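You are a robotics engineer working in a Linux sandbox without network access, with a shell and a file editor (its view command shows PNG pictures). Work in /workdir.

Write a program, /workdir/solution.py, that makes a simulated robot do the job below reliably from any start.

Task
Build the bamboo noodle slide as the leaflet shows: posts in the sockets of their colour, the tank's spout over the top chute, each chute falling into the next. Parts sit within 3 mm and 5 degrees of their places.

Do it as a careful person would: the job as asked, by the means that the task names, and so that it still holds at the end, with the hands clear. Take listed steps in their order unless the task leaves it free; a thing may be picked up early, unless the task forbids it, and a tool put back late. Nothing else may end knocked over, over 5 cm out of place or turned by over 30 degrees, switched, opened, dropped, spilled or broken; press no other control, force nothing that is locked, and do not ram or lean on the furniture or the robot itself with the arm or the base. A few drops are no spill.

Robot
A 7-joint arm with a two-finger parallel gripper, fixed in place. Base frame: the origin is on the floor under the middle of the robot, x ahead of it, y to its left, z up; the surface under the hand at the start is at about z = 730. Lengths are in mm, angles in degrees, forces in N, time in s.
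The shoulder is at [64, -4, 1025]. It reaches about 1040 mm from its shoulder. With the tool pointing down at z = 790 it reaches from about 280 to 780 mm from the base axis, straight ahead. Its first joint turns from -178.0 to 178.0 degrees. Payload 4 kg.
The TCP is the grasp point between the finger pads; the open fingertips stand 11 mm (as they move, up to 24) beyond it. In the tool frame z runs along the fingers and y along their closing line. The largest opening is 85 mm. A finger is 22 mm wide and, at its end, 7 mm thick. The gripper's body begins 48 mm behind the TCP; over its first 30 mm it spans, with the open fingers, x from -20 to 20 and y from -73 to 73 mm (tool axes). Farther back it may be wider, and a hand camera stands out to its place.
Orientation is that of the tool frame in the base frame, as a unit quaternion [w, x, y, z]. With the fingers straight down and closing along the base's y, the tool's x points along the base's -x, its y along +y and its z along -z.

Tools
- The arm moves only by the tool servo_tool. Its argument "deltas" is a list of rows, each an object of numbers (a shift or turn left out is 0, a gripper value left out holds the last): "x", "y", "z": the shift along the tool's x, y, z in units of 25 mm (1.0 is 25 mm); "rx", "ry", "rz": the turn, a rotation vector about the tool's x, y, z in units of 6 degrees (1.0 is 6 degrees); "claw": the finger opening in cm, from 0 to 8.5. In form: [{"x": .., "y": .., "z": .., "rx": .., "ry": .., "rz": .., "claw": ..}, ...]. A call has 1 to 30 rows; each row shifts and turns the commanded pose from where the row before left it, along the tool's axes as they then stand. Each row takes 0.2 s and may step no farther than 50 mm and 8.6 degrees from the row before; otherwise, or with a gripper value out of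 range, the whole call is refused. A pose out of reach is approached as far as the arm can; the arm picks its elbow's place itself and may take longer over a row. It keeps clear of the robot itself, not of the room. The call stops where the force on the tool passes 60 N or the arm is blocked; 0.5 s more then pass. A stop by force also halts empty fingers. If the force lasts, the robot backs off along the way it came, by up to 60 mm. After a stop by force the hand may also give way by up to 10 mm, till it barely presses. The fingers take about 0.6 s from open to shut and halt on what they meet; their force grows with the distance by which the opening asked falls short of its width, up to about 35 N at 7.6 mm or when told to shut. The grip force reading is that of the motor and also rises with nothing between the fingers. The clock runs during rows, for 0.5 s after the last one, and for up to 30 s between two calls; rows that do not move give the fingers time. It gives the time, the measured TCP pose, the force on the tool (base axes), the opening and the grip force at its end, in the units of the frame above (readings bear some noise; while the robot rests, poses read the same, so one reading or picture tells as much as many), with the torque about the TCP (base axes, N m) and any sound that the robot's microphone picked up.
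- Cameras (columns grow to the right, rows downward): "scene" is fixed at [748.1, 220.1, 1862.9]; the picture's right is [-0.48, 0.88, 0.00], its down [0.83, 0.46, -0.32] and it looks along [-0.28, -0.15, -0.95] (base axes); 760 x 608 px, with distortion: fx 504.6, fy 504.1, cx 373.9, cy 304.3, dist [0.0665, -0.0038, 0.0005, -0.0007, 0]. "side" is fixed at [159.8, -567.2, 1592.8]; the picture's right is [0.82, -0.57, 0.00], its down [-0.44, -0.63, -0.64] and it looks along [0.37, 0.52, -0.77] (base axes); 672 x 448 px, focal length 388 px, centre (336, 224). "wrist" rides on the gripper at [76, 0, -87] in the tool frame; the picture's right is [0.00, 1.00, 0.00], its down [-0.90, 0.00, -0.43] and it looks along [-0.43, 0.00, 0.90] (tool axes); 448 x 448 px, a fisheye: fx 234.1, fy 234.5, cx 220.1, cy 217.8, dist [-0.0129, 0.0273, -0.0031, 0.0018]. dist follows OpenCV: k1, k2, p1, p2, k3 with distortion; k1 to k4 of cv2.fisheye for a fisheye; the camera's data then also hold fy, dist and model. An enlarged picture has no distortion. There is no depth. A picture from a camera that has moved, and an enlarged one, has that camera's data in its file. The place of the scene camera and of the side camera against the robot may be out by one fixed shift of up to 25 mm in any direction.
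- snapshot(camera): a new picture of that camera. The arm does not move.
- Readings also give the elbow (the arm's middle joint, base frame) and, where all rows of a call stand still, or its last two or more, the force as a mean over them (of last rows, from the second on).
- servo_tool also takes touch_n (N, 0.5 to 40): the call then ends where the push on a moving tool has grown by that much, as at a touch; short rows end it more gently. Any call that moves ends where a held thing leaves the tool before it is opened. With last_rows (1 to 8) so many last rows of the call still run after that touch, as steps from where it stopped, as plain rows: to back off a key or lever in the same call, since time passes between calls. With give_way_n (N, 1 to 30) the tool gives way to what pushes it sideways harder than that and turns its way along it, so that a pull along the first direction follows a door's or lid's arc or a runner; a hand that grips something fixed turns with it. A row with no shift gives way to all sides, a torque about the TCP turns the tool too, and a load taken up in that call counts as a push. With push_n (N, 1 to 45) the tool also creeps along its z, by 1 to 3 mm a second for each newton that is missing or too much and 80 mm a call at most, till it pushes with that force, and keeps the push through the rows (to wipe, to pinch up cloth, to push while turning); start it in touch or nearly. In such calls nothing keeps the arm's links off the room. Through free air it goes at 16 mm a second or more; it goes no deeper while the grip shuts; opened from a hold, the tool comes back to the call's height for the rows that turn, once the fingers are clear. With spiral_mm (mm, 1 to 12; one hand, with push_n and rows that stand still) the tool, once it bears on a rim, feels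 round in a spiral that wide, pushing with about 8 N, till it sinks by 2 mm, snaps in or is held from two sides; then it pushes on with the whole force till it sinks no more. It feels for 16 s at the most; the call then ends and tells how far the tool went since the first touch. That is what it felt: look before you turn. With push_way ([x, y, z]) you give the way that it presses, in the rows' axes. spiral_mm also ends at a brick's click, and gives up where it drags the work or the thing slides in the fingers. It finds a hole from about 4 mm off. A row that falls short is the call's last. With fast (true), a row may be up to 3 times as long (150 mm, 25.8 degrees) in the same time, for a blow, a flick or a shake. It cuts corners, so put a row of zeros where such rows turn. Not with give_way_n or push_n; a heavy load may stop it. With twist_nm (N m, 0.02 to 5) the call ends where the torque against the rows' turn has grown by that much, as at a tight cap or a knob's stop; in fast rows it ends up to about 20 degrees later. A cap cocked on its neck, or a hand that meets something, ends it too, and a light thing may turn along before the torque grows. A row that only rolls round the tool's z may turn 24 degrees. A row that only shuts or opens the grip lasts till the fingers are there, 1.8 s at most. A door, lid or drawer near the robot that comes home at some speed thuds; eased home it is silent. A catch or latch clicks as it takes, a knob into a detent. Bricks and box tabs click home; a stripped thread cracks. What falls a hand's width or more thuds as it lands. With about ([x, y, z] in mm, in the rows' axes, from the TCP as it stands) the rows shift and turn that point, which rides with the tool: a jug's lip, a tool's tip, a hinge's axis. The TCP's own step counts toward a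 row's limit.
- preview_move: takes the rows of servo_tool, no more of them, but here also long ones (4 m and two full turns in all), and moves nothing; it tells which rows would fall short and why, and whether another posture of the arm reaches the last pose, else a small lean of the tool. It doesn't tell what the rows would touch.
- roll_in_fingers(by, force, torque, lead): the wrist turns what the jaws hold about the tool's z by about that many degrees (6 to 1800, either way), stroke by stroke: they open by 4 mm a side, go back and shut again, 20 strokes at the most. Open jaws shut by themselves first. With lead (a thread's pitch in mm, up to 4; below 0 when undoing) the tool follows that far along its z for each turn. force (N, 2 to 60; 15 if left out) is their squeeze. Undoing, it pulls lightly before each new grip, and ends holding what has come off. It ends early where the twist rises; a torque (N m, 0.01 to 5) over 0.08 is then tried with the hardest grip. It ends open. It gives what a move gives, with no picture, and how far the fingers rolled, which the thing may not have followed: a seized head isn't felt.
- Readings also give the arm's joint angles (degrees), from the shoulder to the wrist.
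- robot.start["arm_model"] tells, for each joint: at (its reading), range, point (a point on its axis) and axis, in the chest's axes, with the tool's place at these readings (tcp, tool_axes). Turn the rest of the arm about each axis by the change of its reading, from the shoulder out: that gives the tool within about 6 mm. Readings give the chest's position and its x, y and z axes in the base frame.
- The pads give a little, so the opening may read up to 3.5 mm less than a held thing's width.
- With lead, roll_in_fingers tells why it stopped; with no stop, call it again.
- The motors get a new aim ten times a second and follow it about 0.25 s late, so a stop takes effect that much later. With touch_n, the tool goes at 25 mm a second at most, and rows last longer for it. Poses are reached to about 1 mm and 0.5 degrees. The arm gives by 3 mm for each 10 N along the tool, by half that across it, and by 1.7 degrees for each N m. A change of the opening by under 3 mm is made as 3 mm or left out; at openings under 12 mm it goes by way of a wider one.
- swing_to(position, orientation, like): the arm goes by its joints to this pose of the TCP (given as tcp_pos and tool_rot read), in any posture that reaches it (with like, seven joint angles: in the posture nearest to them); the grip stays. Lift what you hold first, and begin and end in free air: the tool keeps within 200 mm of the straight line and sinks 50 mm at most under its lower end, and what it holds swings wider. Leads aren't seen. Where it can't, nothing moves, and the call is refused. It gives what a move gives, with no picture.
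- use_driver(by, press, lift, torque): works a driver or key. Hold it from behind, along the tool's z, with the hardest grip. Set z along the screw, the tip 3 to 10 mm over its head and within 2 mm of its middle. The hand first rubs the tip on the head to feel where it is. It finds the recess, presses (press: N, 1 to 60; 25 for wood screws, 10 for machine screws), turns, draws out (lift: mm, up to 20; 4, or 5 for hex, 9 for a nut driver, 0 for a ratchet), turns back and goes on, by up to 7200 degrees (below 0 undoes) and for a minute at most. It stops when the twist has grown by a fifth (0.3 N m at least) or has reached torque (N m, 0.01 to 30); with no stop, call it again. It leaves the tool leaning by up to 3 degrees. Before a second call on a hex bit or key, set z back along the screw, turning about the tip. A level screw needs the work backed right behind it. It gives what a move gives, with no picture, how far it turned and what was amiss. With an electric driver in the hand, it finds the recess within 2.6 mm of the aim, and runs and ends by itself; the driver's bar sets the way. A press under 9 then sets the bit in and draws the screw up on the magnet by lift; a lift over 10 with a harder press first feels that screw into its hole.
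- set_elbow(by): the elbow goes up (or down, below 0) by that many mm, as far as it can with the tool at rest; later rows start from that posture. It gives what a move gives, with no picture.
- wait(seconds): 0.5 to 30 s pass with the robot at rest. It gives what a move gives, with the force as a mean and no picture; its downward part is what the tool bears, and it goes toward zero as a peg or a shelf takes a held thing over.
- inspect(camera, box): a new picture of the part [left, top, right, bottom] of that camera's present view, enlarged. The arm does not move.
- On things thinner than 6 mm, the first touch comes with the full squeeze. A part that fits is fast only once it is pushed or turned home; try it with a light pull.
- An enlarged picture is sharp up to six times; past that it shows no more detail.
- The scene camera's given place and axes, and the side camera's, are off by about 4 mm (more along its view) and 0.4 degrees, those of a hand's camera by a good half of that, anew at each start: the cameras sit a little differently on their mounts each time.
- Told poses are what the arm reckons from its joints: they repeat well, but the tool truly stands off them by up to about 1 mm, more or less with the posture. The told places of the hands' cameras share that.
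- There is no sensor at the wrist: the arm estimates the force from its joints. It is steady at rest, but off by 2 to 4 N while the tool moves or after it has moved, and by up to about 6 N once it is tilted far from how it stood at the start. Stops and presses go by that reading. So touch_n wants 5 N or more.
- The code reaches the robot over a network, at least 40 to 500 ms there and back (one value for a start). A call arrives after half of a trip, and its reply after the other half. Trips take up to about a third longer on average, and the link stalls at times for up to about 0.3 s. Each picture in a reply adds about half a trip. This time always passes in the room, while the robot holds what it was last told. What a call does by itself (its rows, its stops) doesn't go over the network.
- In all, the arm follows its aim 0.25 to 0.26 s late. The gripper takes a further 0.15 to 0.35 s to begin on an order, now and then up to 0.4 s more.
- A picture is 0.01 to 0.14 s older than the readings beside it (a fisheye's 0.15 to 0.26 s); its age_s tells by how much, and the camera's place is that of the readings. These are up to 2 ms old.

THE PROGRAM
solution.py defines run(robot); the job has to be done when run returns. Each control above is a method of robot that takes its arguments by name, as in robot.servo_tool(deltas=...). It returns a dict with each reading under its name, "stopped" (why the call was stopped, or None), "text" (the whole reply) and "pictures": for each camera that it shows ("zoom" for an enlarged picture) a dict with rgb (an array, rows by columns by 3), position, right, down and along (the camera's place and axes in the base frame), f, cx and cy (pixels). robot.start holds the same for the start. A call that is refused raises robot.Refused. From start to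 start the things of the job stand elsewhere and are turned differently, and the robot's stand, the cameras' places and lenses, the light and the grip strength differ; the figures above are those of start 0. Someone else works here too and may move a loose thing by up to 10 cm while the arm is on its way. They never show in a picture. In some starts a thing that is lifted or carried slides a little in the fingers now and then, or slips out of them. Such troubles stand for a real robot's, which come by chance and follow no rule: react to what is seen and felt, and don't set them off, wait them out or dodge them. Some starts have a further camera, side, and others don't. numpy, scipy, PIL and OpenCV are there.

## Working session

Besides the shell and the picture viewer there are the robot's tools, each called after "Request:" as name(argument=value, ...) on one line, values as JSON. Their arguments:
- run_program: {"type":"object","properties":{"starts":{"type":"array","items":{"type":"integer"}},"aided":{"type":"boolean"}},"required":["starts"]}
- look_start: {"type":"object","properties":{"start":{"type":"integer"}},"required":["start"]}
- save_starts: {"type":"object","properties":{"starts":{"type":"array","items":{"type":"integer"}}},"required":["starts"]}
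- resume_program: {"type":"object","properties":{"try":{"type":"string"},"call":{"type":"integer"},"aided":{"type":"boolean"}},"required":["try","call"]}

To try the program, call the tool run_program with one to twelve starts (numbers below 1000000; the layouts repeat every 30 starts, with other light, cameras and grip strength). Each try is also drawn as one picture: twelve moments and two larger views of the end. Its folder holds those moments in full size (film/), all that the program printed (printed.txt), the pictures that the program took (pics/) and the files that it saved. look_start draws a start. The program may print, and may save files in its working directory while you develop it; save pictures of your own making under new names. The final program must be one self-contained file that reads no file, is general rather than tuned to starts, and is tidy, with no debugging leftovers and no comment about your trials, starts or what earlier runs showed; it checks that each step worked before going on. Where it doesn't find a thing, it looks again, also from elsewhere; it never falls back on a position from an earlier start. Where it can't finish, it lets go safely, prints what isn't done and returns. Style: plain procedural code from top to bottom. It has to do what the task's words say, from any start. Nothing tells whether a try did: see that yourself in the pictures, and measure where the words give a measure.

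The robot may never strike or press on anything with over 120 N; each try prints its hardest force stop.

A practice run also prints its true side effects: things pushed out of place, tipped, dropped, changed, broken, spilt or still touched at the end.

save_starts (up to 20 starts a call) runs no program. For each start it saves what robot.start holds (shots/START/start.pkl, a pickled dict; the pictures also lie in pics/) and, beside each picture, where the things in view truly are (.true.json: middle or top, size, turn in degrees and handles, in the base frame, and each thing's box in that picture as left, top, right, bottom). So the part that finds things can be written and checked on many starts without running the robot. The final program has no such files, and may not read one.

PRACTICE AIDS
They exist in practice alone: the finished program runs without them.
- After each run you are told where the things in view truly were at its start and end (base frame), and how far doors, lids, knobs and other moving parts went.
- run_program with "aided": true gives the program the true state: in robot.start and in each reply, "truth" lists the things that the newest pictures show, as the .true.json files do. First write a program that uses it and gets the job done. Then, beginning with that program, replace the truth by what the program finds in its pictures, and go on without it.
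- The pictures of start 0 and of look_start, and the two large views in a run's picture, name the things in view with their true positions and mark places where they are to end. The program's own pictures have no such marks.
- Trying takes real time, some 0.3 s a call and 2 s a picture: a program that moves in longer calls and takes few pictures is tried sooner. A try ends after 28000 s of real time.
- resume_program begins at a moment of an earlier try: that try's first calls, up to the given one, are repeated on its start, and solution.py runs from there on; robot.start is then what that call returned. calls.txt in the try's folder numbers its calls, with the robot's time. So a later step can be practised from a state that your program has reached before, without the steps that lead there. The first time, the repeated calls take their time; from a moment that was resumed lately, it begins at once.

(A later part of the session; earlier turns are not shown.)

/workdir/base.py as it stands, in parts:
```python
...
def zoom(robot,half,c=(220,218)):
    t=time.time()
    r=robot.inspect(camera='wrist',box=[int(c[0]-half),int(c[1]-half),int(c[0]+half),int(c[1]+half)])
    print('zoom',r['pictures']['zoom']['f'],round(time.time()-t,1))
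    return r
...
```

View /tmp/end.png

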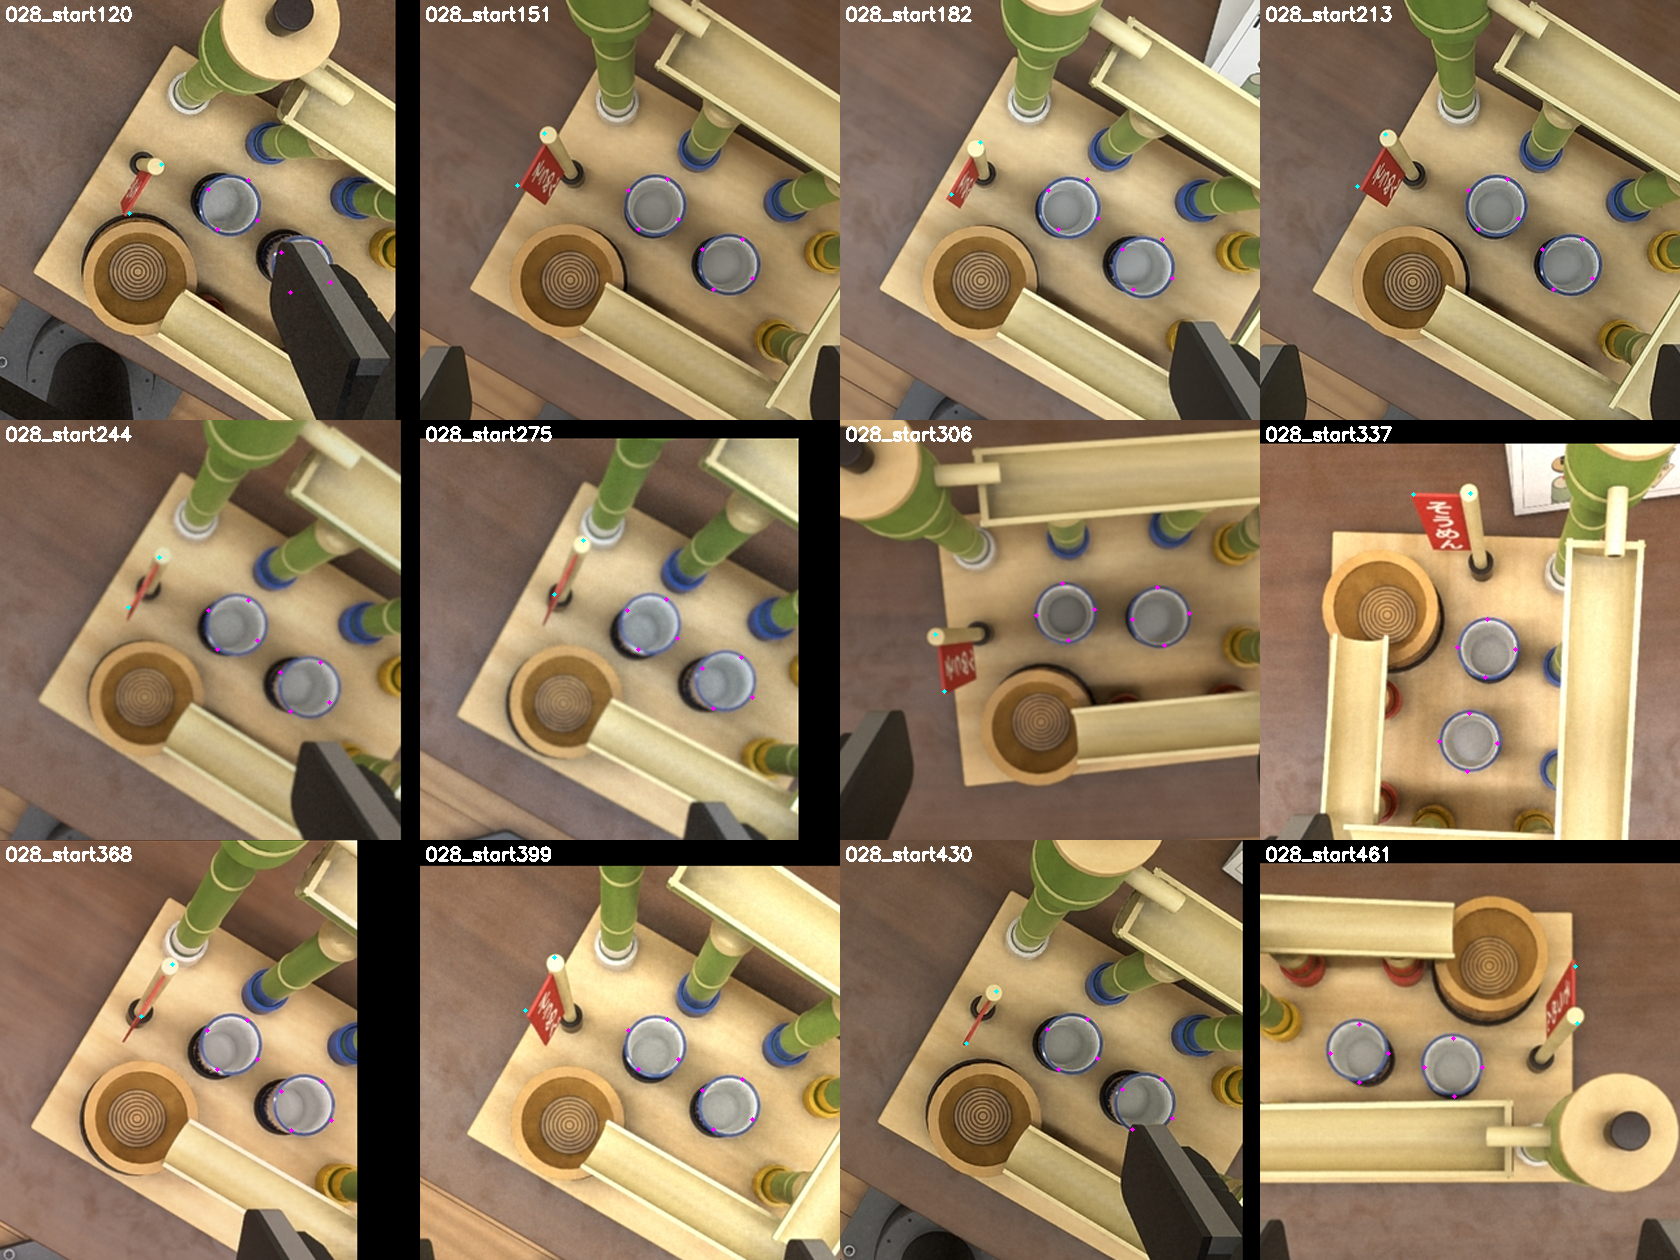

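Request:
run_program(starts=[492,523,554,585,616,647,678,709], aided=false)

```text
start 492: the program ran to its end; ended at 1277 s after 742 calls; force stops 0; side effects: none; picture: runs/029_start492/film.png
truly, at the start (base frame, mm): noodle slide board middle [512.0, 89.0, 752.0], turned -89.0 degrees; short bamboo post middle [339.0, 176.0, 758.0], turned -175.0 degrees; short bamboo post middle [704.0, 272.0, 758.0], turned -156.0 degrees; medium bamboo post middle [401.0, 364.0, 784.0], turned -161.0 degrees; medium bamboo post middle [450.0, 308.0, 784.0], turned 118.0 degrees; long bamboo post middle [694.0, 64.0, 808.0], turned 73.0 degrees; long bamboo post middle [583.0, 545.0, 808.0], turned -131.0 degrees; tank bamboo post middle [457.0, 443.0, 836.0], turned -165.0 degrees; bamboo chute middle [523.0, 385.0, 758.0], turned -87.0 degrees; bamboo chute middle [600.0, 396.0, 758.0], turned -90.0 degrees; bamboo chute middle [861.0, 305.0, 758.0], turned 165.0 degrees; bamboo water tank middle [345.0, -378.0, 760.0], turned 109.0 degrees; tank lid middle [444.0, -323.0, 744.0], turned 63.0 degrees; catch tub middle [429.0, -189.0, 751.0], turned 97.0 degrees; bamboo sieve middle [555.0, -167.0, 746.0], turned -89.0 degrees; dipping cup middle [575.0, -432.0, 754.0], turned 134.0 degrees
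truly, at the end (base frame, mm): noodle slide board middle [512.0, 89.0, 752.0], turned -89.0 degrees; short bamboo post middle [432.0, 86.0, 778.0], turned -126.0 degrees; short bamboo post middle [433.0, -14.0, 778.0], turned 176.0 degrees; medium bamboo post middle [489.0, -37.0, 803.0], turned -157.0 degrees; medium bamboo post middle [589.0, -36.0, 803.0], turned 118.0 degrees; long bamboo post middle [610.0, 125.0, 828.0], turned 119.0 degrees; long bamboo post middle [611.0, 25.0, 828.0], turned 111.0 degrees; tank bamboo post middle [609.0, 217.0, 856.0], turned 163.0 degrees; bamboo chute middle [432.0, 35.0, 823.0], turned 90.0 degrees; bamboo chute middle [540.0, -36.0, 873.0], turned -180.0 degrees; bamboo chute middle [610.0, 76.0, 923.0], turned -89.0 degrees; bamboo water tank middle [612.0, 201.0, 980.0], turned -79.0 degrees; tank lid middle [609.0, 217.0, 1017.0], turned 123.0 degrees; catch tub middle [437.0, 167.0, 771.0], turned 145.0 degrees; bamboo sieve middle [437.0, 167.0, 781.0], turned -14.0 degrees; dipping cup middle [536.0, 134.0, 774.0], turned -167.0 degrees
The noodle slide is built.

start 523: the program ran to its end; ended at 1435 s after 837 calls; force stops 0; side effects: none; picture: runs/029_start523/film.png
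truly, at the start (base frame, mm): noodle slide board middle [468.0, 30.0, 752.0], turned -90.0 degrees; short bamboo post middle [712.0, 118.0, 758.0], turned 2.0 degrees; short bamboo post middle [563.0, 524.0, 758.0], turned 148.0 degrees; medium bamboo post middle [336.0, 277.0, 784.0], turned 84.0 degrees; medium bamboo post middle [334.0, 331.0, 784.0], turned 40.0 degrees; long bamboo post middle [371.0, 475.0, 808.0], turned 25.0 degrees; long bamboo post middle [399.0, 295.0, 808.0], turned -134.0 degrees; tank bamboo post middle [396.0, 395.0, 836.0], turned 151.0 degrees; bamboo chute middle [474.0, 353.0, 758.0], turned -95.0 degrees; bamboo chute middle [550.0, 346.0, 758.0], turned -90.0 degrees; bamboo chute middle [791.0, 328.0, 758.0], turned -38.0 degrees; bamboo water tank middle [376.0, -330.0, 760.0], turned -2.0 degrees; tank lid middle [534.0, -350.0, 744.0], turned 128.0 degrees; catch tub middle [383.0, -206.0, 751.0], turned -97.0 degrees; bamboo sieve middle [520.0, -220.0, 746.0], turned 179.0 degrees; dipping cup middle [607.0, -492.0, 754.0], turned -42.0 degrees
truly, at the end (base frame, mm): noodle slide board middle [468.0, 30.0, 752.0], turned -90.0 degrees; short bamboo post middle [388.0, -72.0, 778.0], turned -17.0 degrees; short bamboo post middle [388.0, 28.0, 778.0], turned 151.0 degrees; medium bamboo post middle [443.0, -95.0, 803.0], turned -67.0 degrees; medium bamboo post middle [543.0, -95.0, 803.0], turned -79.0 degrees; long bamboo post middle [566.0, -35.0, 828.0], turned -127.0 degrees; long bamboo post middle [566.0, 65.0, 828.0], turned -142.0 degrees; tank bamboo post middle [566.0, 157.0, 856.0], turned 112.0 degrees; bamboo chute middle [494.0, -95.0, 873.0], turned -180.0 degrees; bamboo chute middle [387.0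, -23.0, 823.0], turned 90.0 degrees; bamboo chute middle [567.0, 16.0, 923.0], turned -90.0 degrees; bamboo water tank middle [566.0, 140.0, 980.0], turned -89.0 degrees; tank lid middle [565.0, 156.0, 1017.0], turned 170.0 degrees; catch tub middle [393.0, 109.0, 771.0], turned -22.0 degrees; bamboo sieve middle [393.0, 109.0, 781.0], turned -87.0 degrees; dipping cup middle [492.0, 74.0, 774.0], turned 132.0 degrees
Looking again, since the cup isn't where it was.
Looking again, since the sieve has slipped out.
The noodle slide is built.

start 554: the program ran to its end; ended at 1188 s after 745 calls; force stops 0; side effects: none; picture: runs/029_start554/film.png
truly, at the start (base frame, mm): noodle slide board middle [468.0, 130.0, 752.0], turned -90.0 degrees; short bamboo post middle [290.0, 175.0, 758.0], turned 83.0 degrees; short bamboo post middle [357.0, 538.0, 758.0], turned 48.0 degrees; medium bamboo post middle [295.0, 468.0, 784.0], turned -144.0 degrees; medium bamboo post middle [341.0, 334.0, 784.0], turned -88.0 degrees; long bamboo post middle [640.0, 296.0, 808.0], turned 138.0 degrees; long bamboo post middle [509.0, 584.0, 808.0], turned -82.0 degrees; tank bamboo post middle [720.0, 358.0, 836.0], turned 105.0 degrees; bamboo chute middle [471.0, 425.0, 758.0], turned -92.0 degrees; bamboo chute middle [548.0, 434.0, 758.0], turned -88.0 degrees; bamboo chute middle [616.0, 497.0, 758.0], turned -90.0 degrees; bamboo water tank middle [373.0, -284.0, 760.0], turned -129.0 degrees; tank lid middle [480.0, -259.0, 744.0], turned 107.0 degrees; catch tub middle [349.0, -124.0, 751.0], turned 90.0 degrees; bamboo sieve middle [498.0, -147.0, 746.0], turned -88.0 degrees; dipping cup middle [567.0, -392.0, 754.0], turned 1.0 degrees
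truly, at the end (base frame, mm): noodle slide board middle [468.0, 130.0, 752.0], turned -90.0 degrees; short bamboo post middle [388.0, 128.0, 778.0], turned 112.0 degrees; short bamboo post middle [388.0, 28.0, 778.0], turned -11.0 degrees; medium bamboo post middle [543.0, 5.0, 803.0], turned 152.0 degrees; medium bamboo post middle [443.0, 5.0, 803.0], turned -135.0 degrees; long bamboo post middle [566.0, 165.0, 828.0], turned 105.0 degrees; long bamboo post middle [566.0, 64.0, 828.0], turned 79.0 degrees; tank bamboo post middle [567.0, 257.0, 856.0], turned 107.0 degrees; bamboo chute middle [388.0, 77.0, 823.0], turned 90.0 degrees; bamboo chute middle [495.0, 4.0, 873.0], turned -180.0 degrees; bamboo chute middle [566.0, 115.0, 923.0], turned -90.0 degrees; bamboo water tank middle [567.0, 240.0, 980.0], turned -90.0 degrees; tank lid middle [567.0, 256.0, 1017.0], turned 167.0 degrees; catch tub middle [393.0, 209.0, 771.0], turned 58.0 degrees; bamboo sieve middle [394.0, 209.0, 781.0], turned -28.0 degrees; dipping cup middle [479.0, 90.0, 774.0], turned 75.0 degrees
The noodle slide is built.

start 585: the program ran to its end; ended at 2079 s after 1104 calls; force stops 0; side effects: none; picture: runs/029_start585/film.png
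truly, at the start (base frame, mm): noodle slide board middle [515.0, -13.0, 752.0], turned -85.0 degrees; short bamboo post middle [448.0, 346.0, 758.0], turned 10.0 degrees; short bamboo post middle [539.0, 446.0, 758.0], turned -127.0 degrees; medium bamboo post middle [377.0, 316.0, 784.0], turned -146.0 degrees; medium bamboo post middle [427.0, 246.0, 784.0], turned 162.0 degrees; long bamboo post middle [342.0, 386.0, 808.0], turned -106.0 degrees; long bamboo post middle [464.0, 495.0, 808.0], turned 114.0 degrees; tank bamboo post middle [415.0, 419.0, 836.0], turned 81.0 degrees; bamboo chute middle [516.0, 286.0, 758.0], turned -92.0 degrees; bamboo chute middle [606.0, 319.0, 758.0], turned -93.0 degrees; bamboo chute middle [882.0, 111.0, 758.0], turned 131.0 degrees; bamboo water tank middle [389.0, -512.0, 760.0], turned 61.0 degrees; tank lid middle [541.0, -538.0, 744.0], turned -116.0 degrees; catch tub middle [428.0, -301.0, 751.0], turned -15.0 degrees; bamboo sieve middle [578.0, -313.0, 746.0], turned -91.0 degrees; dipping cup middle [636.0, -422.0, 754.0], turned -99.0 degrees
truly, at the end (base frame, mm): noodle slide board middle [515.0, -13.0, 752.0], turned -85.0 degrees; short bamboo post middle [436.0, -22.0, 778.0], turned -28.0 degrees; short bamboo post middle [444.0, -122.0, 778.0], turned 105.0 degrees; medium bamboo post middle [501.0, -140.0, 803.0], turned -125.0 degrees; medium bamboo post middle [601.0, -132.0, 803.0], turned 121.0 degrees; long bamboo post middle [619.0, -70.0, 828.0], turned 122.0 degrees; long bamboo post middle [610.0, 30.0, 828.0], turned 104.0 degrees; tank bamboo post middle [598.0, 243.0, 761.0], turned -144.0 degrees; bamboo chute middle [552.0, -136.0, 873.0], turned -175.0 degrees; bamboo chute middle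 [440.0, -74.0, 823.0], turned 95.0 degrees; bamboo chute middle [614.0, -19.0, 923.0], turned -85.0 degrees; bamboo water tank middle [719.0, 43.0, 760.0], turned -37.0 degrees; tank lid middle [608.0, 75.0, 769.0], turned 126.0 degrees; catch tub middle [434.0, 59.0, 771.0], turned 34.0 degrees; bamboo sieve middle [434.0, 58.0, 781.0], turned -56.0 degrees; dipping cup middle [536.0, 33.0, 774.0], turned -52.0 degrees
Looking again, since the chute isn't where it was.
Looking again, since the flag isn't where it was put.
Looking again, since the flag has slid in the fingers.
Looking again, since the white can't be taken to its place from where it was.
Looking again, since the white can't be taken to its place from where it was.
Looking again, since the white can't be taken to its place from where it was.
Looking again, since the white can't be taken to its place from where it was.
Looking again, since the white can't be taken to its place from where it was.
Not done: white (step 11), tank (step 15), lid (step 16), flag (step 17)

start 616: the program ran to its end; ended at 1442 s after 733 calls; force stops 0; side effects: none; picture: runs/029_start616/film.png
truly, at the start (base frame, mm): noodle slide board middle [523.0, 94.0, 752.0], turned -88.0 degrees; short bamboo post middle [392.0, 517.0, 758.0], turned 74.0 degrees; short bamboo post middle [343.0, 39.0, 758.0], turned 144.0 degrees; medium bamboo post middle [370.0, 589.0, 784.0], turned -156.0 degrees; medium bamboo post middle [408.0, 406.0, 784.0], turned 173.0 degrees; long bamboo post middle [437.0, 455.0, 808.0], turned 177.0 degrees; long bamboo post middle [502.0, 619.0, 808.0], turned -49.0 degrees; tank bamboo post middle [348.0, 237.0, 836.0], turned -6.0 degrees; bamboo chute middle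 [512.0, 382.0, 758.0], turned -85.0 degrees; bamboo chute middle [597.0, 384.0, 758.0], turned -91.0 degrees; bamboo chute middle [776.0, 269.0, 758.0], turned -109.0 degrees; bamboo water tank middle [395.0, -311.0, 760.0], turned 111.0 degrees; tank lid middle [570.0, -333.0, 744.0], turned 169.0 degrees; catch tub middle [425.0, -173.0, 751.0], turned 170.0 degrees; bamboo sieve middle [567.0, -168.0, 746.0], turned -84.0 degrees; dipping cup middle [426.0, -452.0, 754.0], turned 8.0 degrees
truly, at the end (base frame, mm): noodle slide board middle [523.0, 94.0, 752.0], turned -88.0 degrees; short bamboo post middle [446.0, -11.0, 778.0], turned -13.0 degrees; short bamboo post middle [443.0, 89.0, 778.0], turned -156.0 degrees; medium bamboo post middle [603.0, -29.0, 803.0], turned 146.0 degrees; medium bamboo post middle [503.0, -32.0, 803.0], turned -95.0 degrees; long bamboo post middle [619.0, 132.0, 828.0], turned 164.0 degrees; long bamboo post middle [623.0, 33.0, 828.0], turned -171.0 degrees; tank bamboo post middle [616.0, 225.0, 856.0], turned -35.0 degrees; bamboo chute middle [554.0, -30.0, 873.0], turned -178.0 degrees; bamboo chute middle [445.0, 38.0, 823.0], turned 92.0 degrees; bamboo chute middle [621.0, 84.0, 923.0], turned -88.0 degrees; bamboo water tank middle [617.0, 208.0, 980.0], turned -88.0 degrees; tank lid middle [616.0, 224.0, 1017.0], turned -25.0 degrees; catch tub middle [446.0, 171.0, 771.0], turned -158.0 degrees; bamboo sieve middle [445.0, 170.0, 781.0], turned -53.0 degrees; dipping cup middle [546.0, 140.0, 774.0], turned 68.0 degrees
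The noodle slide is built.

start 647: the program ran to its end; ended at 2221 s after 1131 calls; force stops 0; side effects: none; picture: runs/029_start647/film.png
truly, at the start (base frame, mm): noodle slide board middle [526.0, -17.0, 752.0], turned -91.0 degrees; short bamboo post middle [426.0, 207.0, 758.0], turned -40.0 degrees; short bamboo post middle [708.0, 119.0, 758.0], turned -39.0 degrees; medium bamboo post middle [423.0, 466.0, 784.0], turned -123.0 degrees; medium bamboo post middle [363.0, 449.0, 784.0], turned 52.0 degrees; long bamboo post middle [450.0, 289.0, 808.0], turned -118.0 degrees; long bamboo post middle [347.0, 195.0, 808.0], turned 131.0 degrees; tank bamboo post middle [411.0, 358.0, 836.0], turned 53.0 degrees; bamboo chute middle [516.0, 271.0, 758.0], turned -88.0 degrees; bamboo chute middle [623.0, 403.0, 758.0], turned -98.0 degrees; bamboo chute middle [812.0, 215.0, 758.0], turned -2.0 degrees; bamboo water tank middle [381.0, -435.0, 760.0], turned 78.0 degrees; tank lid middle [547.0, -428.0, 744.0], turned 7.0 degrees; catch tub middle [391.0, -293.0, 751.0], turned 157.0 degrees; bamboo sieve middle [570.0, -299.0, 746.0], turned -84.0 degrees; dipping cup middle [480.0, -546.0, 754.0], turned -77.0 degrees
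truly, at the end (base frame, mm): noodle slide board middle [526.0, -17.0, 752.0], turned -91.0 degrees; short bamboo post middle [446.0, -18.0, 778.0], turned -37.0 degrees; short bamboo post middle [444.0, -118.0, 778.0], turned -59.0 degrees; medium bamboo post middle [599.0, -144.0, 803.0], turned 176.0 degrees; medium bamboo post middle [499.0, -142.0, 803.0], turned -7.0 degrees; long bamboo post middle [624.0, 17.0, 828.0], turned 179.0 degrees; long bamboo post middle [623.0, -84.0, 828.0], turned -1.0 degrees; tank bamboo post middle [625.0, 108.0, 856.0], turned 19.0 degrees; bamboo chute middle [551.0, -143.0, 873.0], turned 179.0 degrees; bamboo chute middle [445.0, -69.0, 823.0], turned 89.0 degrees; bamboo chute middle [624.0, -33.0, 923.0], turned -91.0 degrees; bamboo water tank middle [622.0, 91.0, 980.0], turned -101.0 degrees; tank lid middle [625.0, 108.0, 1017.0], turned 55.0 degrees; catch tub middle [452.0, 63.0, 771.0], turned -159.0 degrees; bamboo sieve middle [452.0, 65.0, 781.0], turned -54.0 degrees; dipping cup middle [551.0, 27.0, 774.0], turned -22.0 degrees
Looking again, since the flag isn't where it was put.
Looking again, since the white isn't where it was.
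Looking again, since no tank is to be seen.
Looking again, since the lid can't be taken to its place from where it was.
Looking again, since the lid can't be taken to its place from where it was.
Looking again, since the lid can't be taken to its place from where it was.
Looking again, since the lid can't be taken to its place from where it was.
Looking again, since the lid can't be taken to its place from where it was.
Not done: lid (step 16), flag (step 17)

start 678: the program ran to its end; ended at 1278 s after 802 calls; force stops 0; side effects: none; picture: runs/029_start678/film.png
truly, at the start (base frame, mm): noodle slide board middle [482.0, 178.0, 752.0], turned -92.0 degrees; short bamboo post middle [441.0, 438.0, 758.0], turned -111.0 degrees; short bamboo post middle [322.0, 419.0, 758.0], turned 168.0 degrees; medium bamboo post middle [464.0, 640.0, 784.0], turned -5.0 degrees; medium bamboo post middle [342.0, 672.0, 784.0], turned 126.0 degrees; long bamboo post middle [443.0, 557.0, 808.0], turned 134.0 degrees; long bamboo post middle [314.0, 597.0, 808.0], turned -30.0 degrees; tank bamboo post middle [555.0, 638.0, 836.0], turned -133.0 degrees; bamboo chute middle [523.0, 476.0, 758.0], turned 81.0 degrees; bamboo chute middle [758.0, 206.0, 758.0], turned 48.0 degrees; bamboo chute middle [748.0, 388.0, 758.0], turned 161.0 degrees; bamboo water tank middle [481.0, -367.0, 760.0], turned 150.0 degrees; tank lid middle [620.0, -301.0, 744.0], turned 167.0 degrees; catch tub middle [362.0, -82.0, 751.0], turned -137.0 degrees; bamboo sieve middle [519.0, -83.0, 746.0], turned -95.0 degrees; dipping cup middle [453.0, -209.0, 754.0], turned -2.0 degrees
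truly, at the end (base frame, mm): noodle slide board middle [482.0, 178.0, 752.0], turned -92.0 degrees; short bamboo post middle [402.0, 178.0, 778.0], turned -69.0 degrees; short bamboo post middle [399.0, 78.0, 778.0], turned 122.0 degrees; medium bamboo post middle [553.0, 50.0, 803.0], turned -35.0 degrees; medium bamboo post middle [453.0, 54.0, 803.0], turned -159.0 degrees; long bamboo post middle [581.0, 210.0, 828.0], turned 117.0 degrees; long bamboo post middle [578.0, 110.0, 828.0], turned -15.0 degrees; tank bamboo post middle [585.0, 301.0, 856.0], turned -159.0 degrees; bamboo chute middle [401.0, 127.0, 823.0], turned 88.0 degrees; bamboo chute middle [504.0, 52.0, 873.0], turned 178.0 degrees; bamboo chute middle [579.0, 161.0, 923.0], turned -92.0 degrees; bamboo water tank middle [584.0, 284.0, 980.0], turned -92.0 degrees; tank lid middle [585.0, 301.0, 1017.0], turned -136.0 degrees; catch tub middle [409.0, 260.0, 771.0], turned -2.0 degrees; bamboo sieve middle [411.0, 259.0, 781.0], turned -52.0 degrees; dipping cup middle [508.0, 222.0, 774.0], turned 58.0 degrees
Looking again, since the chute isn't where it was.
The noodle slide is built.

start 709: the program ran to its end; ended at 1231 s after 734 calls; force stops 0; side effects: none; picture: runs/029_start709/film.png
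truly, at the start (base frame, mm): noodle slide board middle [548.0, 99.0, 752.0], turned -94.0 degrees; short bamboo post middle [385.0, 542.0, 758.0], turned 148.0 degrees; short bamboo post middle [428.0, 330.0, 758.0], turned -3.0 degrees; medium bamboo post middle [455.0, 448.0, 784.0], turned 50.0 degrees; medium bamboo post middle [600.0, 548.0, 784.0], turned 92.0 degrees; long bamboo post middle [368.0, 332.0, 808.0], turned 128.0 degrees; long bamboo post middle [749.0, 140.0, 808.0], turned 111.0 degrees; tank bamboo post middle [715.0, 343.0, 836.0], turned 74.0 degrees; bamboo chute middle [530.0, 415.0, 758.0], turned -95.0 degrees; bamboo chute middle [616.0, 393.0, 758.0], turned -87.0 degrees; bamboo chute middle [891.0, 323.0, 758.0], turned 7.0 degrees; bamboo water tank middle [440.0, -477.0, 760.0], turned -107.0 degrees; tank lid middle [682.0, -336.0, 744.0], turned 67.0 degrees; catch tub middle [415.0, -186.0, 751.0], turned -135.0 degrees; bamboo sieve middle [573.0, -197.0, 746.0], turned -94.0 degrees; dipping cup middle [576.0, -351.0, 754.0], turned 42.0 degrees
truly, at the end (base frame, mm): noodle slide board middle [548.0, 99.0, 752.0], turned -94.0 degrees; short bamboo post middle [462.0, 1.0, 778.0], turned 81.0 degrees; short bamboo post middle [469.0, 101.0, 778.0], turned -113.0 degrees; medium bamboo post middle [616.0, -31.0, 803.0], turned 3.0 degrees; long bamboo post middle [649.0, 128.0, 828.0], turned 108.0 degrees; long bamboo post middle [642.0, 28.0, 828.0], turned -70.0 degrees; tank bamboo post middle [654.0, 219.0, 856.0], turned 74.0 degrees; bamboo chute middle [567.0, -28.0, 873.0], turned 177.0 degrees; bamboo chute middle [465.0, 50.0, 823.0], turned 86.0 degrees; bamboo chute middle [646.0, 79.0, 923.0], turned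 -94.0 degrees; bamboo water tank middle [654.0, 202.0, 980.0], turned -93.0 degrees; tank lid middle [655.0, 219.0, 1017.0], turned 124.0 degrees; catch tub middle [479.0, 182.0, 771.0], turned -92.0 degrees; bamboo sieve middle [478.0, 182.0, 781.0], turned -54.0 degrees; dipping cup middle [557.0, 57.0, 774.0], turned 97.0 degrees; dipping cup middle [576.0, 141.0, 774.0], turned -61.0 degrees
The noodle slide is built.
```

```bash
cd /workdir; for s in 492 585 647; do echo == $s; cat runs/029_start$s/printed.txt | head -4; done; echo; sed -n 655,712p runs/029_start492/calls.txt | tr '\n' ';'; echo; cat runs/029_start585/printed.txt | head -0; ls runs/029_start492/pics | grep json | sort -n | tail -24 | tr '\n' ' '; cat runs/029_start492/pics/$(ls runs/029_start492/pics | grep json | sort -n | tail -1); cat off.py | head -30
```

```text
== 492
The noodle slide is built.
== 585
Looking again, since the chute isn't where it was.
Looking again, since the flag isn't where it was put.
Looking again, since the flag has slid in the fingers.
Looking again, since the white can't be taken to its place from where it was.
== 647
Looking again, since the flag isn't where it was put.
Looking again, since the white isn't where it was.
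Looking again, since no tank is to be seen.
Looking again, since the lid can't be taken to its place from where it was.

655 1142.6 s inspect;656 1144.0 s wait;657 1144.2 s inspect;658 1146.4 s servo_tool;659 1148.1 s servo_tool;660 1149.3 s wait;661 1153.4 s servo_tool;662 1154.6 s wait;663 1156.4 s servo_tool;664 1158.1 s servo_tool;665 1159.3 s wait;666 1159.5 s inspect;667 1161.0 s servo_tool;668 1163.0 s servo_tool;669 1171.1 s swing_to;670 1172.4 s wait;671 1172.6 s inspect;672 1173.9 s servo_tool;673 1175.1 s wait;674 1175.3 s inspect;675 1176.8 s servo_tool;676 1178.0 s wait;677 1180.4 s servo_tool;678 1181.7 s servo_tool;679 1185.2 s servo_tool;680 1187.1 s servo_tool;681 1188.2 s servo_tool;682 1190.0 s servo_tool;683 1191.9 s servo_tool;684 1193.1 s wait;685 1193.3 s inspect;686 1194.5 s servo_tool;687 1195.9 s servo_tool;688 1201.4 s swing_to;689 1202.6 s wait;690 1202.8 s inspect;691 1205.1 s servo_tool;692 1206.3 s wait;693 1206.5 s inspect;694 1208.3 s servo_tool;695 1209.6 s wait;696 1211.9 s servo_tool;697 1213.2 s servo_tool;698 1215.9 s servo_tool;699 1217.0 s servo_tool;700 1218.2 s servo_tool;701 1219.9 s servo_tool;702 1221.9 s servo_tool;703 1223.2 s wait;704 1223.4 s inspect;705 1225.5 s servo_tool;706 1227.2 s servo_tool;707 1231.7 s swing_to;708 1236.5 s swing_to;709 1237.7 s wait;710 1237.9 s inspect;711 1240.9 s swing_to;712 1242.1 s wait;
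690_zoom.json 697_zoom.json 703_zoom.json 705_zoom.json 708_zoom.json 710_zoom.json 719_zoom.json 724_zoom.json 727_zoom.json 739_zoom.json 744_zoom.json 747_zoom.json 758_zoom.json 764_zoom.json 767_zoom.json 770_zoom.json 774_zoom.json 777_zoom.json 780_zoom.json 783_zoom.json 786_zoom.json 789_zoom.json 792_zoom.json 795_zoom.json {"position": [581.9, -452.3, 1249.2], "right": [-0.6541, -0.7564, -0.0011], "down": [-0.7564, 0.6541, 0.0043], "along": [-0.0026, 0.0036, -1.0], "f": 384.5, "cx": 224.0, "cy": 225.7, "age_s": 0.169}import glob,json,sys,time,pickle,os
exec(''.join(open(f).read() for f in sorted(glob.glob('/workdir/src/[a-z]_*.py'))))
np.set_printoptions(precision=2,suppress=True,linewidth=200)
def loadv(f,gap=85):
    c=json.load(open(f[:-4]+'.json')); c['rgb']=cv2.imread(f)[:,:,::-1].copy()
    v=as_view(c,np.eye(4),gap); v=as_view(c,v.told@inv(CAMERA),gap); v.rgb=c['rgb']; v.file=f; return v
KIND={'noodle slide board':'board','short bamboo post':'red','medium bamboo post':'yellow','long bamboo post':'blue','tank bamboo post':'white','bamboo chute':'chute','bamboo water tank':'tank','tank lid':'lid','catch tub':'tub','bamboo sieve':'sieve','dipping cup':'cup'}
def truth(s):
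    out=[]
    for f in sorted(glob.glob(f'/workdir/shots/{s%30}/pics/*.true.json')):
        for t in json.load(open(f))['things']:
            if t['name'] not in KIND: continue
            k=KIND[t['name']]; P=shift(*t['centre'][:2],TABLE)@turn('z',t['yaw'])
            if k=='tank': P=P@shift(-17)
            if not any(o.kind==k and norm(o.pose[:3,3]-P[:3,3])<5 for o in out): out.append(thing(k,P))
    return out
def draw(cell,v,parts,s=2):
    im=cv2.resize(v.rgb[:,:,::-1],None,fx=s,fy=s,interpolation=cv2.INTER_CUBIC)
    for p in parts:
        e=outline(cell,p,v)
        if not e: continue
        o,l=match(v,e,1.5); g=l*np.exp(-0.5*(o/1.3)**2)
        for u,q in zip(e.pixels,g): cv2.circle(im,tuple(np.round((u+0.5)*s-0.5).astype(int).tolist()),1,(255,255,0) if q>0.5 else (255,0,255),-1)
    return im
def sheet(ims,cols,f='pics/m1.png'):
    ims=list(ims); ims+= [0*ims[0]]*(-len(ims)%cols)
    cv2.imwrite('/workdir/'+f,np.vstack([np.hstack(ims[i:i+cols]) for i in range(0,len(ims),cols)]))
def yaw(P): return angle(P[1,0],P[0,0])
def looks(run):
    L=pickle.load(open(f'/workdir/runs/{run}/looks.pkl','rb')); F=sorted(glob.glob(f'/workdir/runs/{run}/pics/*zoom.png'),key=lambda f:int(os.path.basename(f).split('_')[0]))
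```

View /workdir/runs/029_start585/film.png

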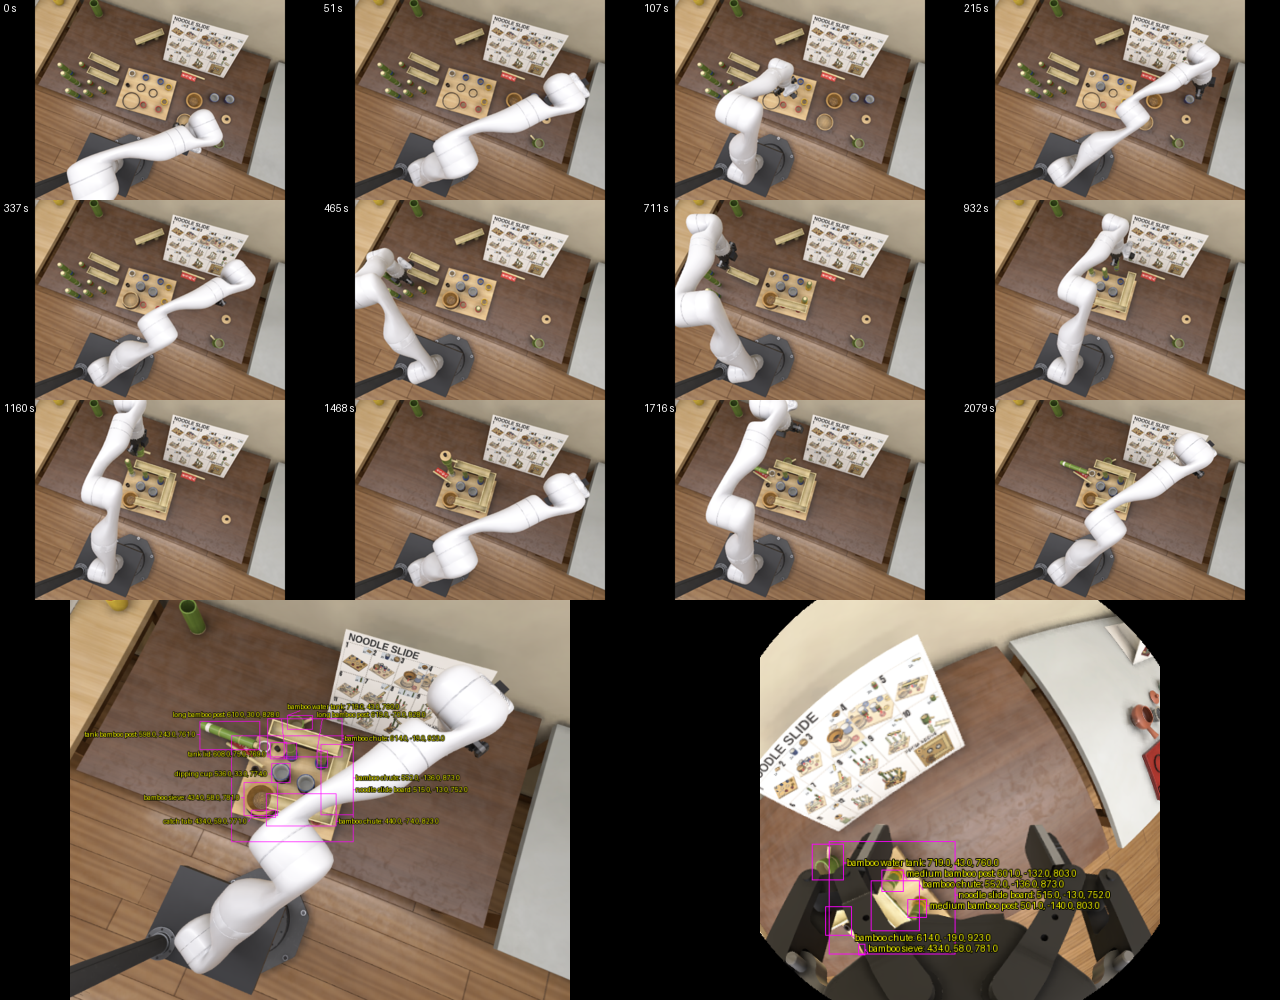

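```bash
cd /workdir; cat > seq.py <<'E'
import sys,glob,os,cv2,numpy as np,re
def seq(run,t0,t1,W=260,cols=7):
    calls=[l.split() for l in open(f'runs/{run}/calls.txt')]
    ins=[(int(c[0]),float(c[1])) for c in calls if c[3]=='inspect']
    P=sorted(glob.glob(f'runs/{run}/pics/*zoom.png'),key=lambda f:int(os.path.basename(f).split('_')[0]))
    ims=[]
    for (n,t),f in zip(ins,P):
        if t0<=t<=t1:
            im=cv2.resize(cv2.imread(f),(W,W)); cv2.putText(im,f'{n} {t:.0f}s p{os.path.basename(f).split("_")[0]}',(4,16),0,0.5,(255,255,255),2); ims.append(im)
    ims+=[0*ims[0]]*(-len(ims)%cols)
    return np.vstack([np.hstack(ims[i:i+cols]) for i in range(0,len(ims),cols)])
cv2.imwrite(sys.argv[4],seq(sys.argv[1],float(sys.argv[2]),float(sys.argv[3])))
E
python seq.py 029_start585 1250 1720 /tmp/a.png; python seq.py 029_start647 1100 1560 /tmp/b.png; python seq.py 029_start492 1020 1260 /tmp/c.png
```

```text
(no output)
```

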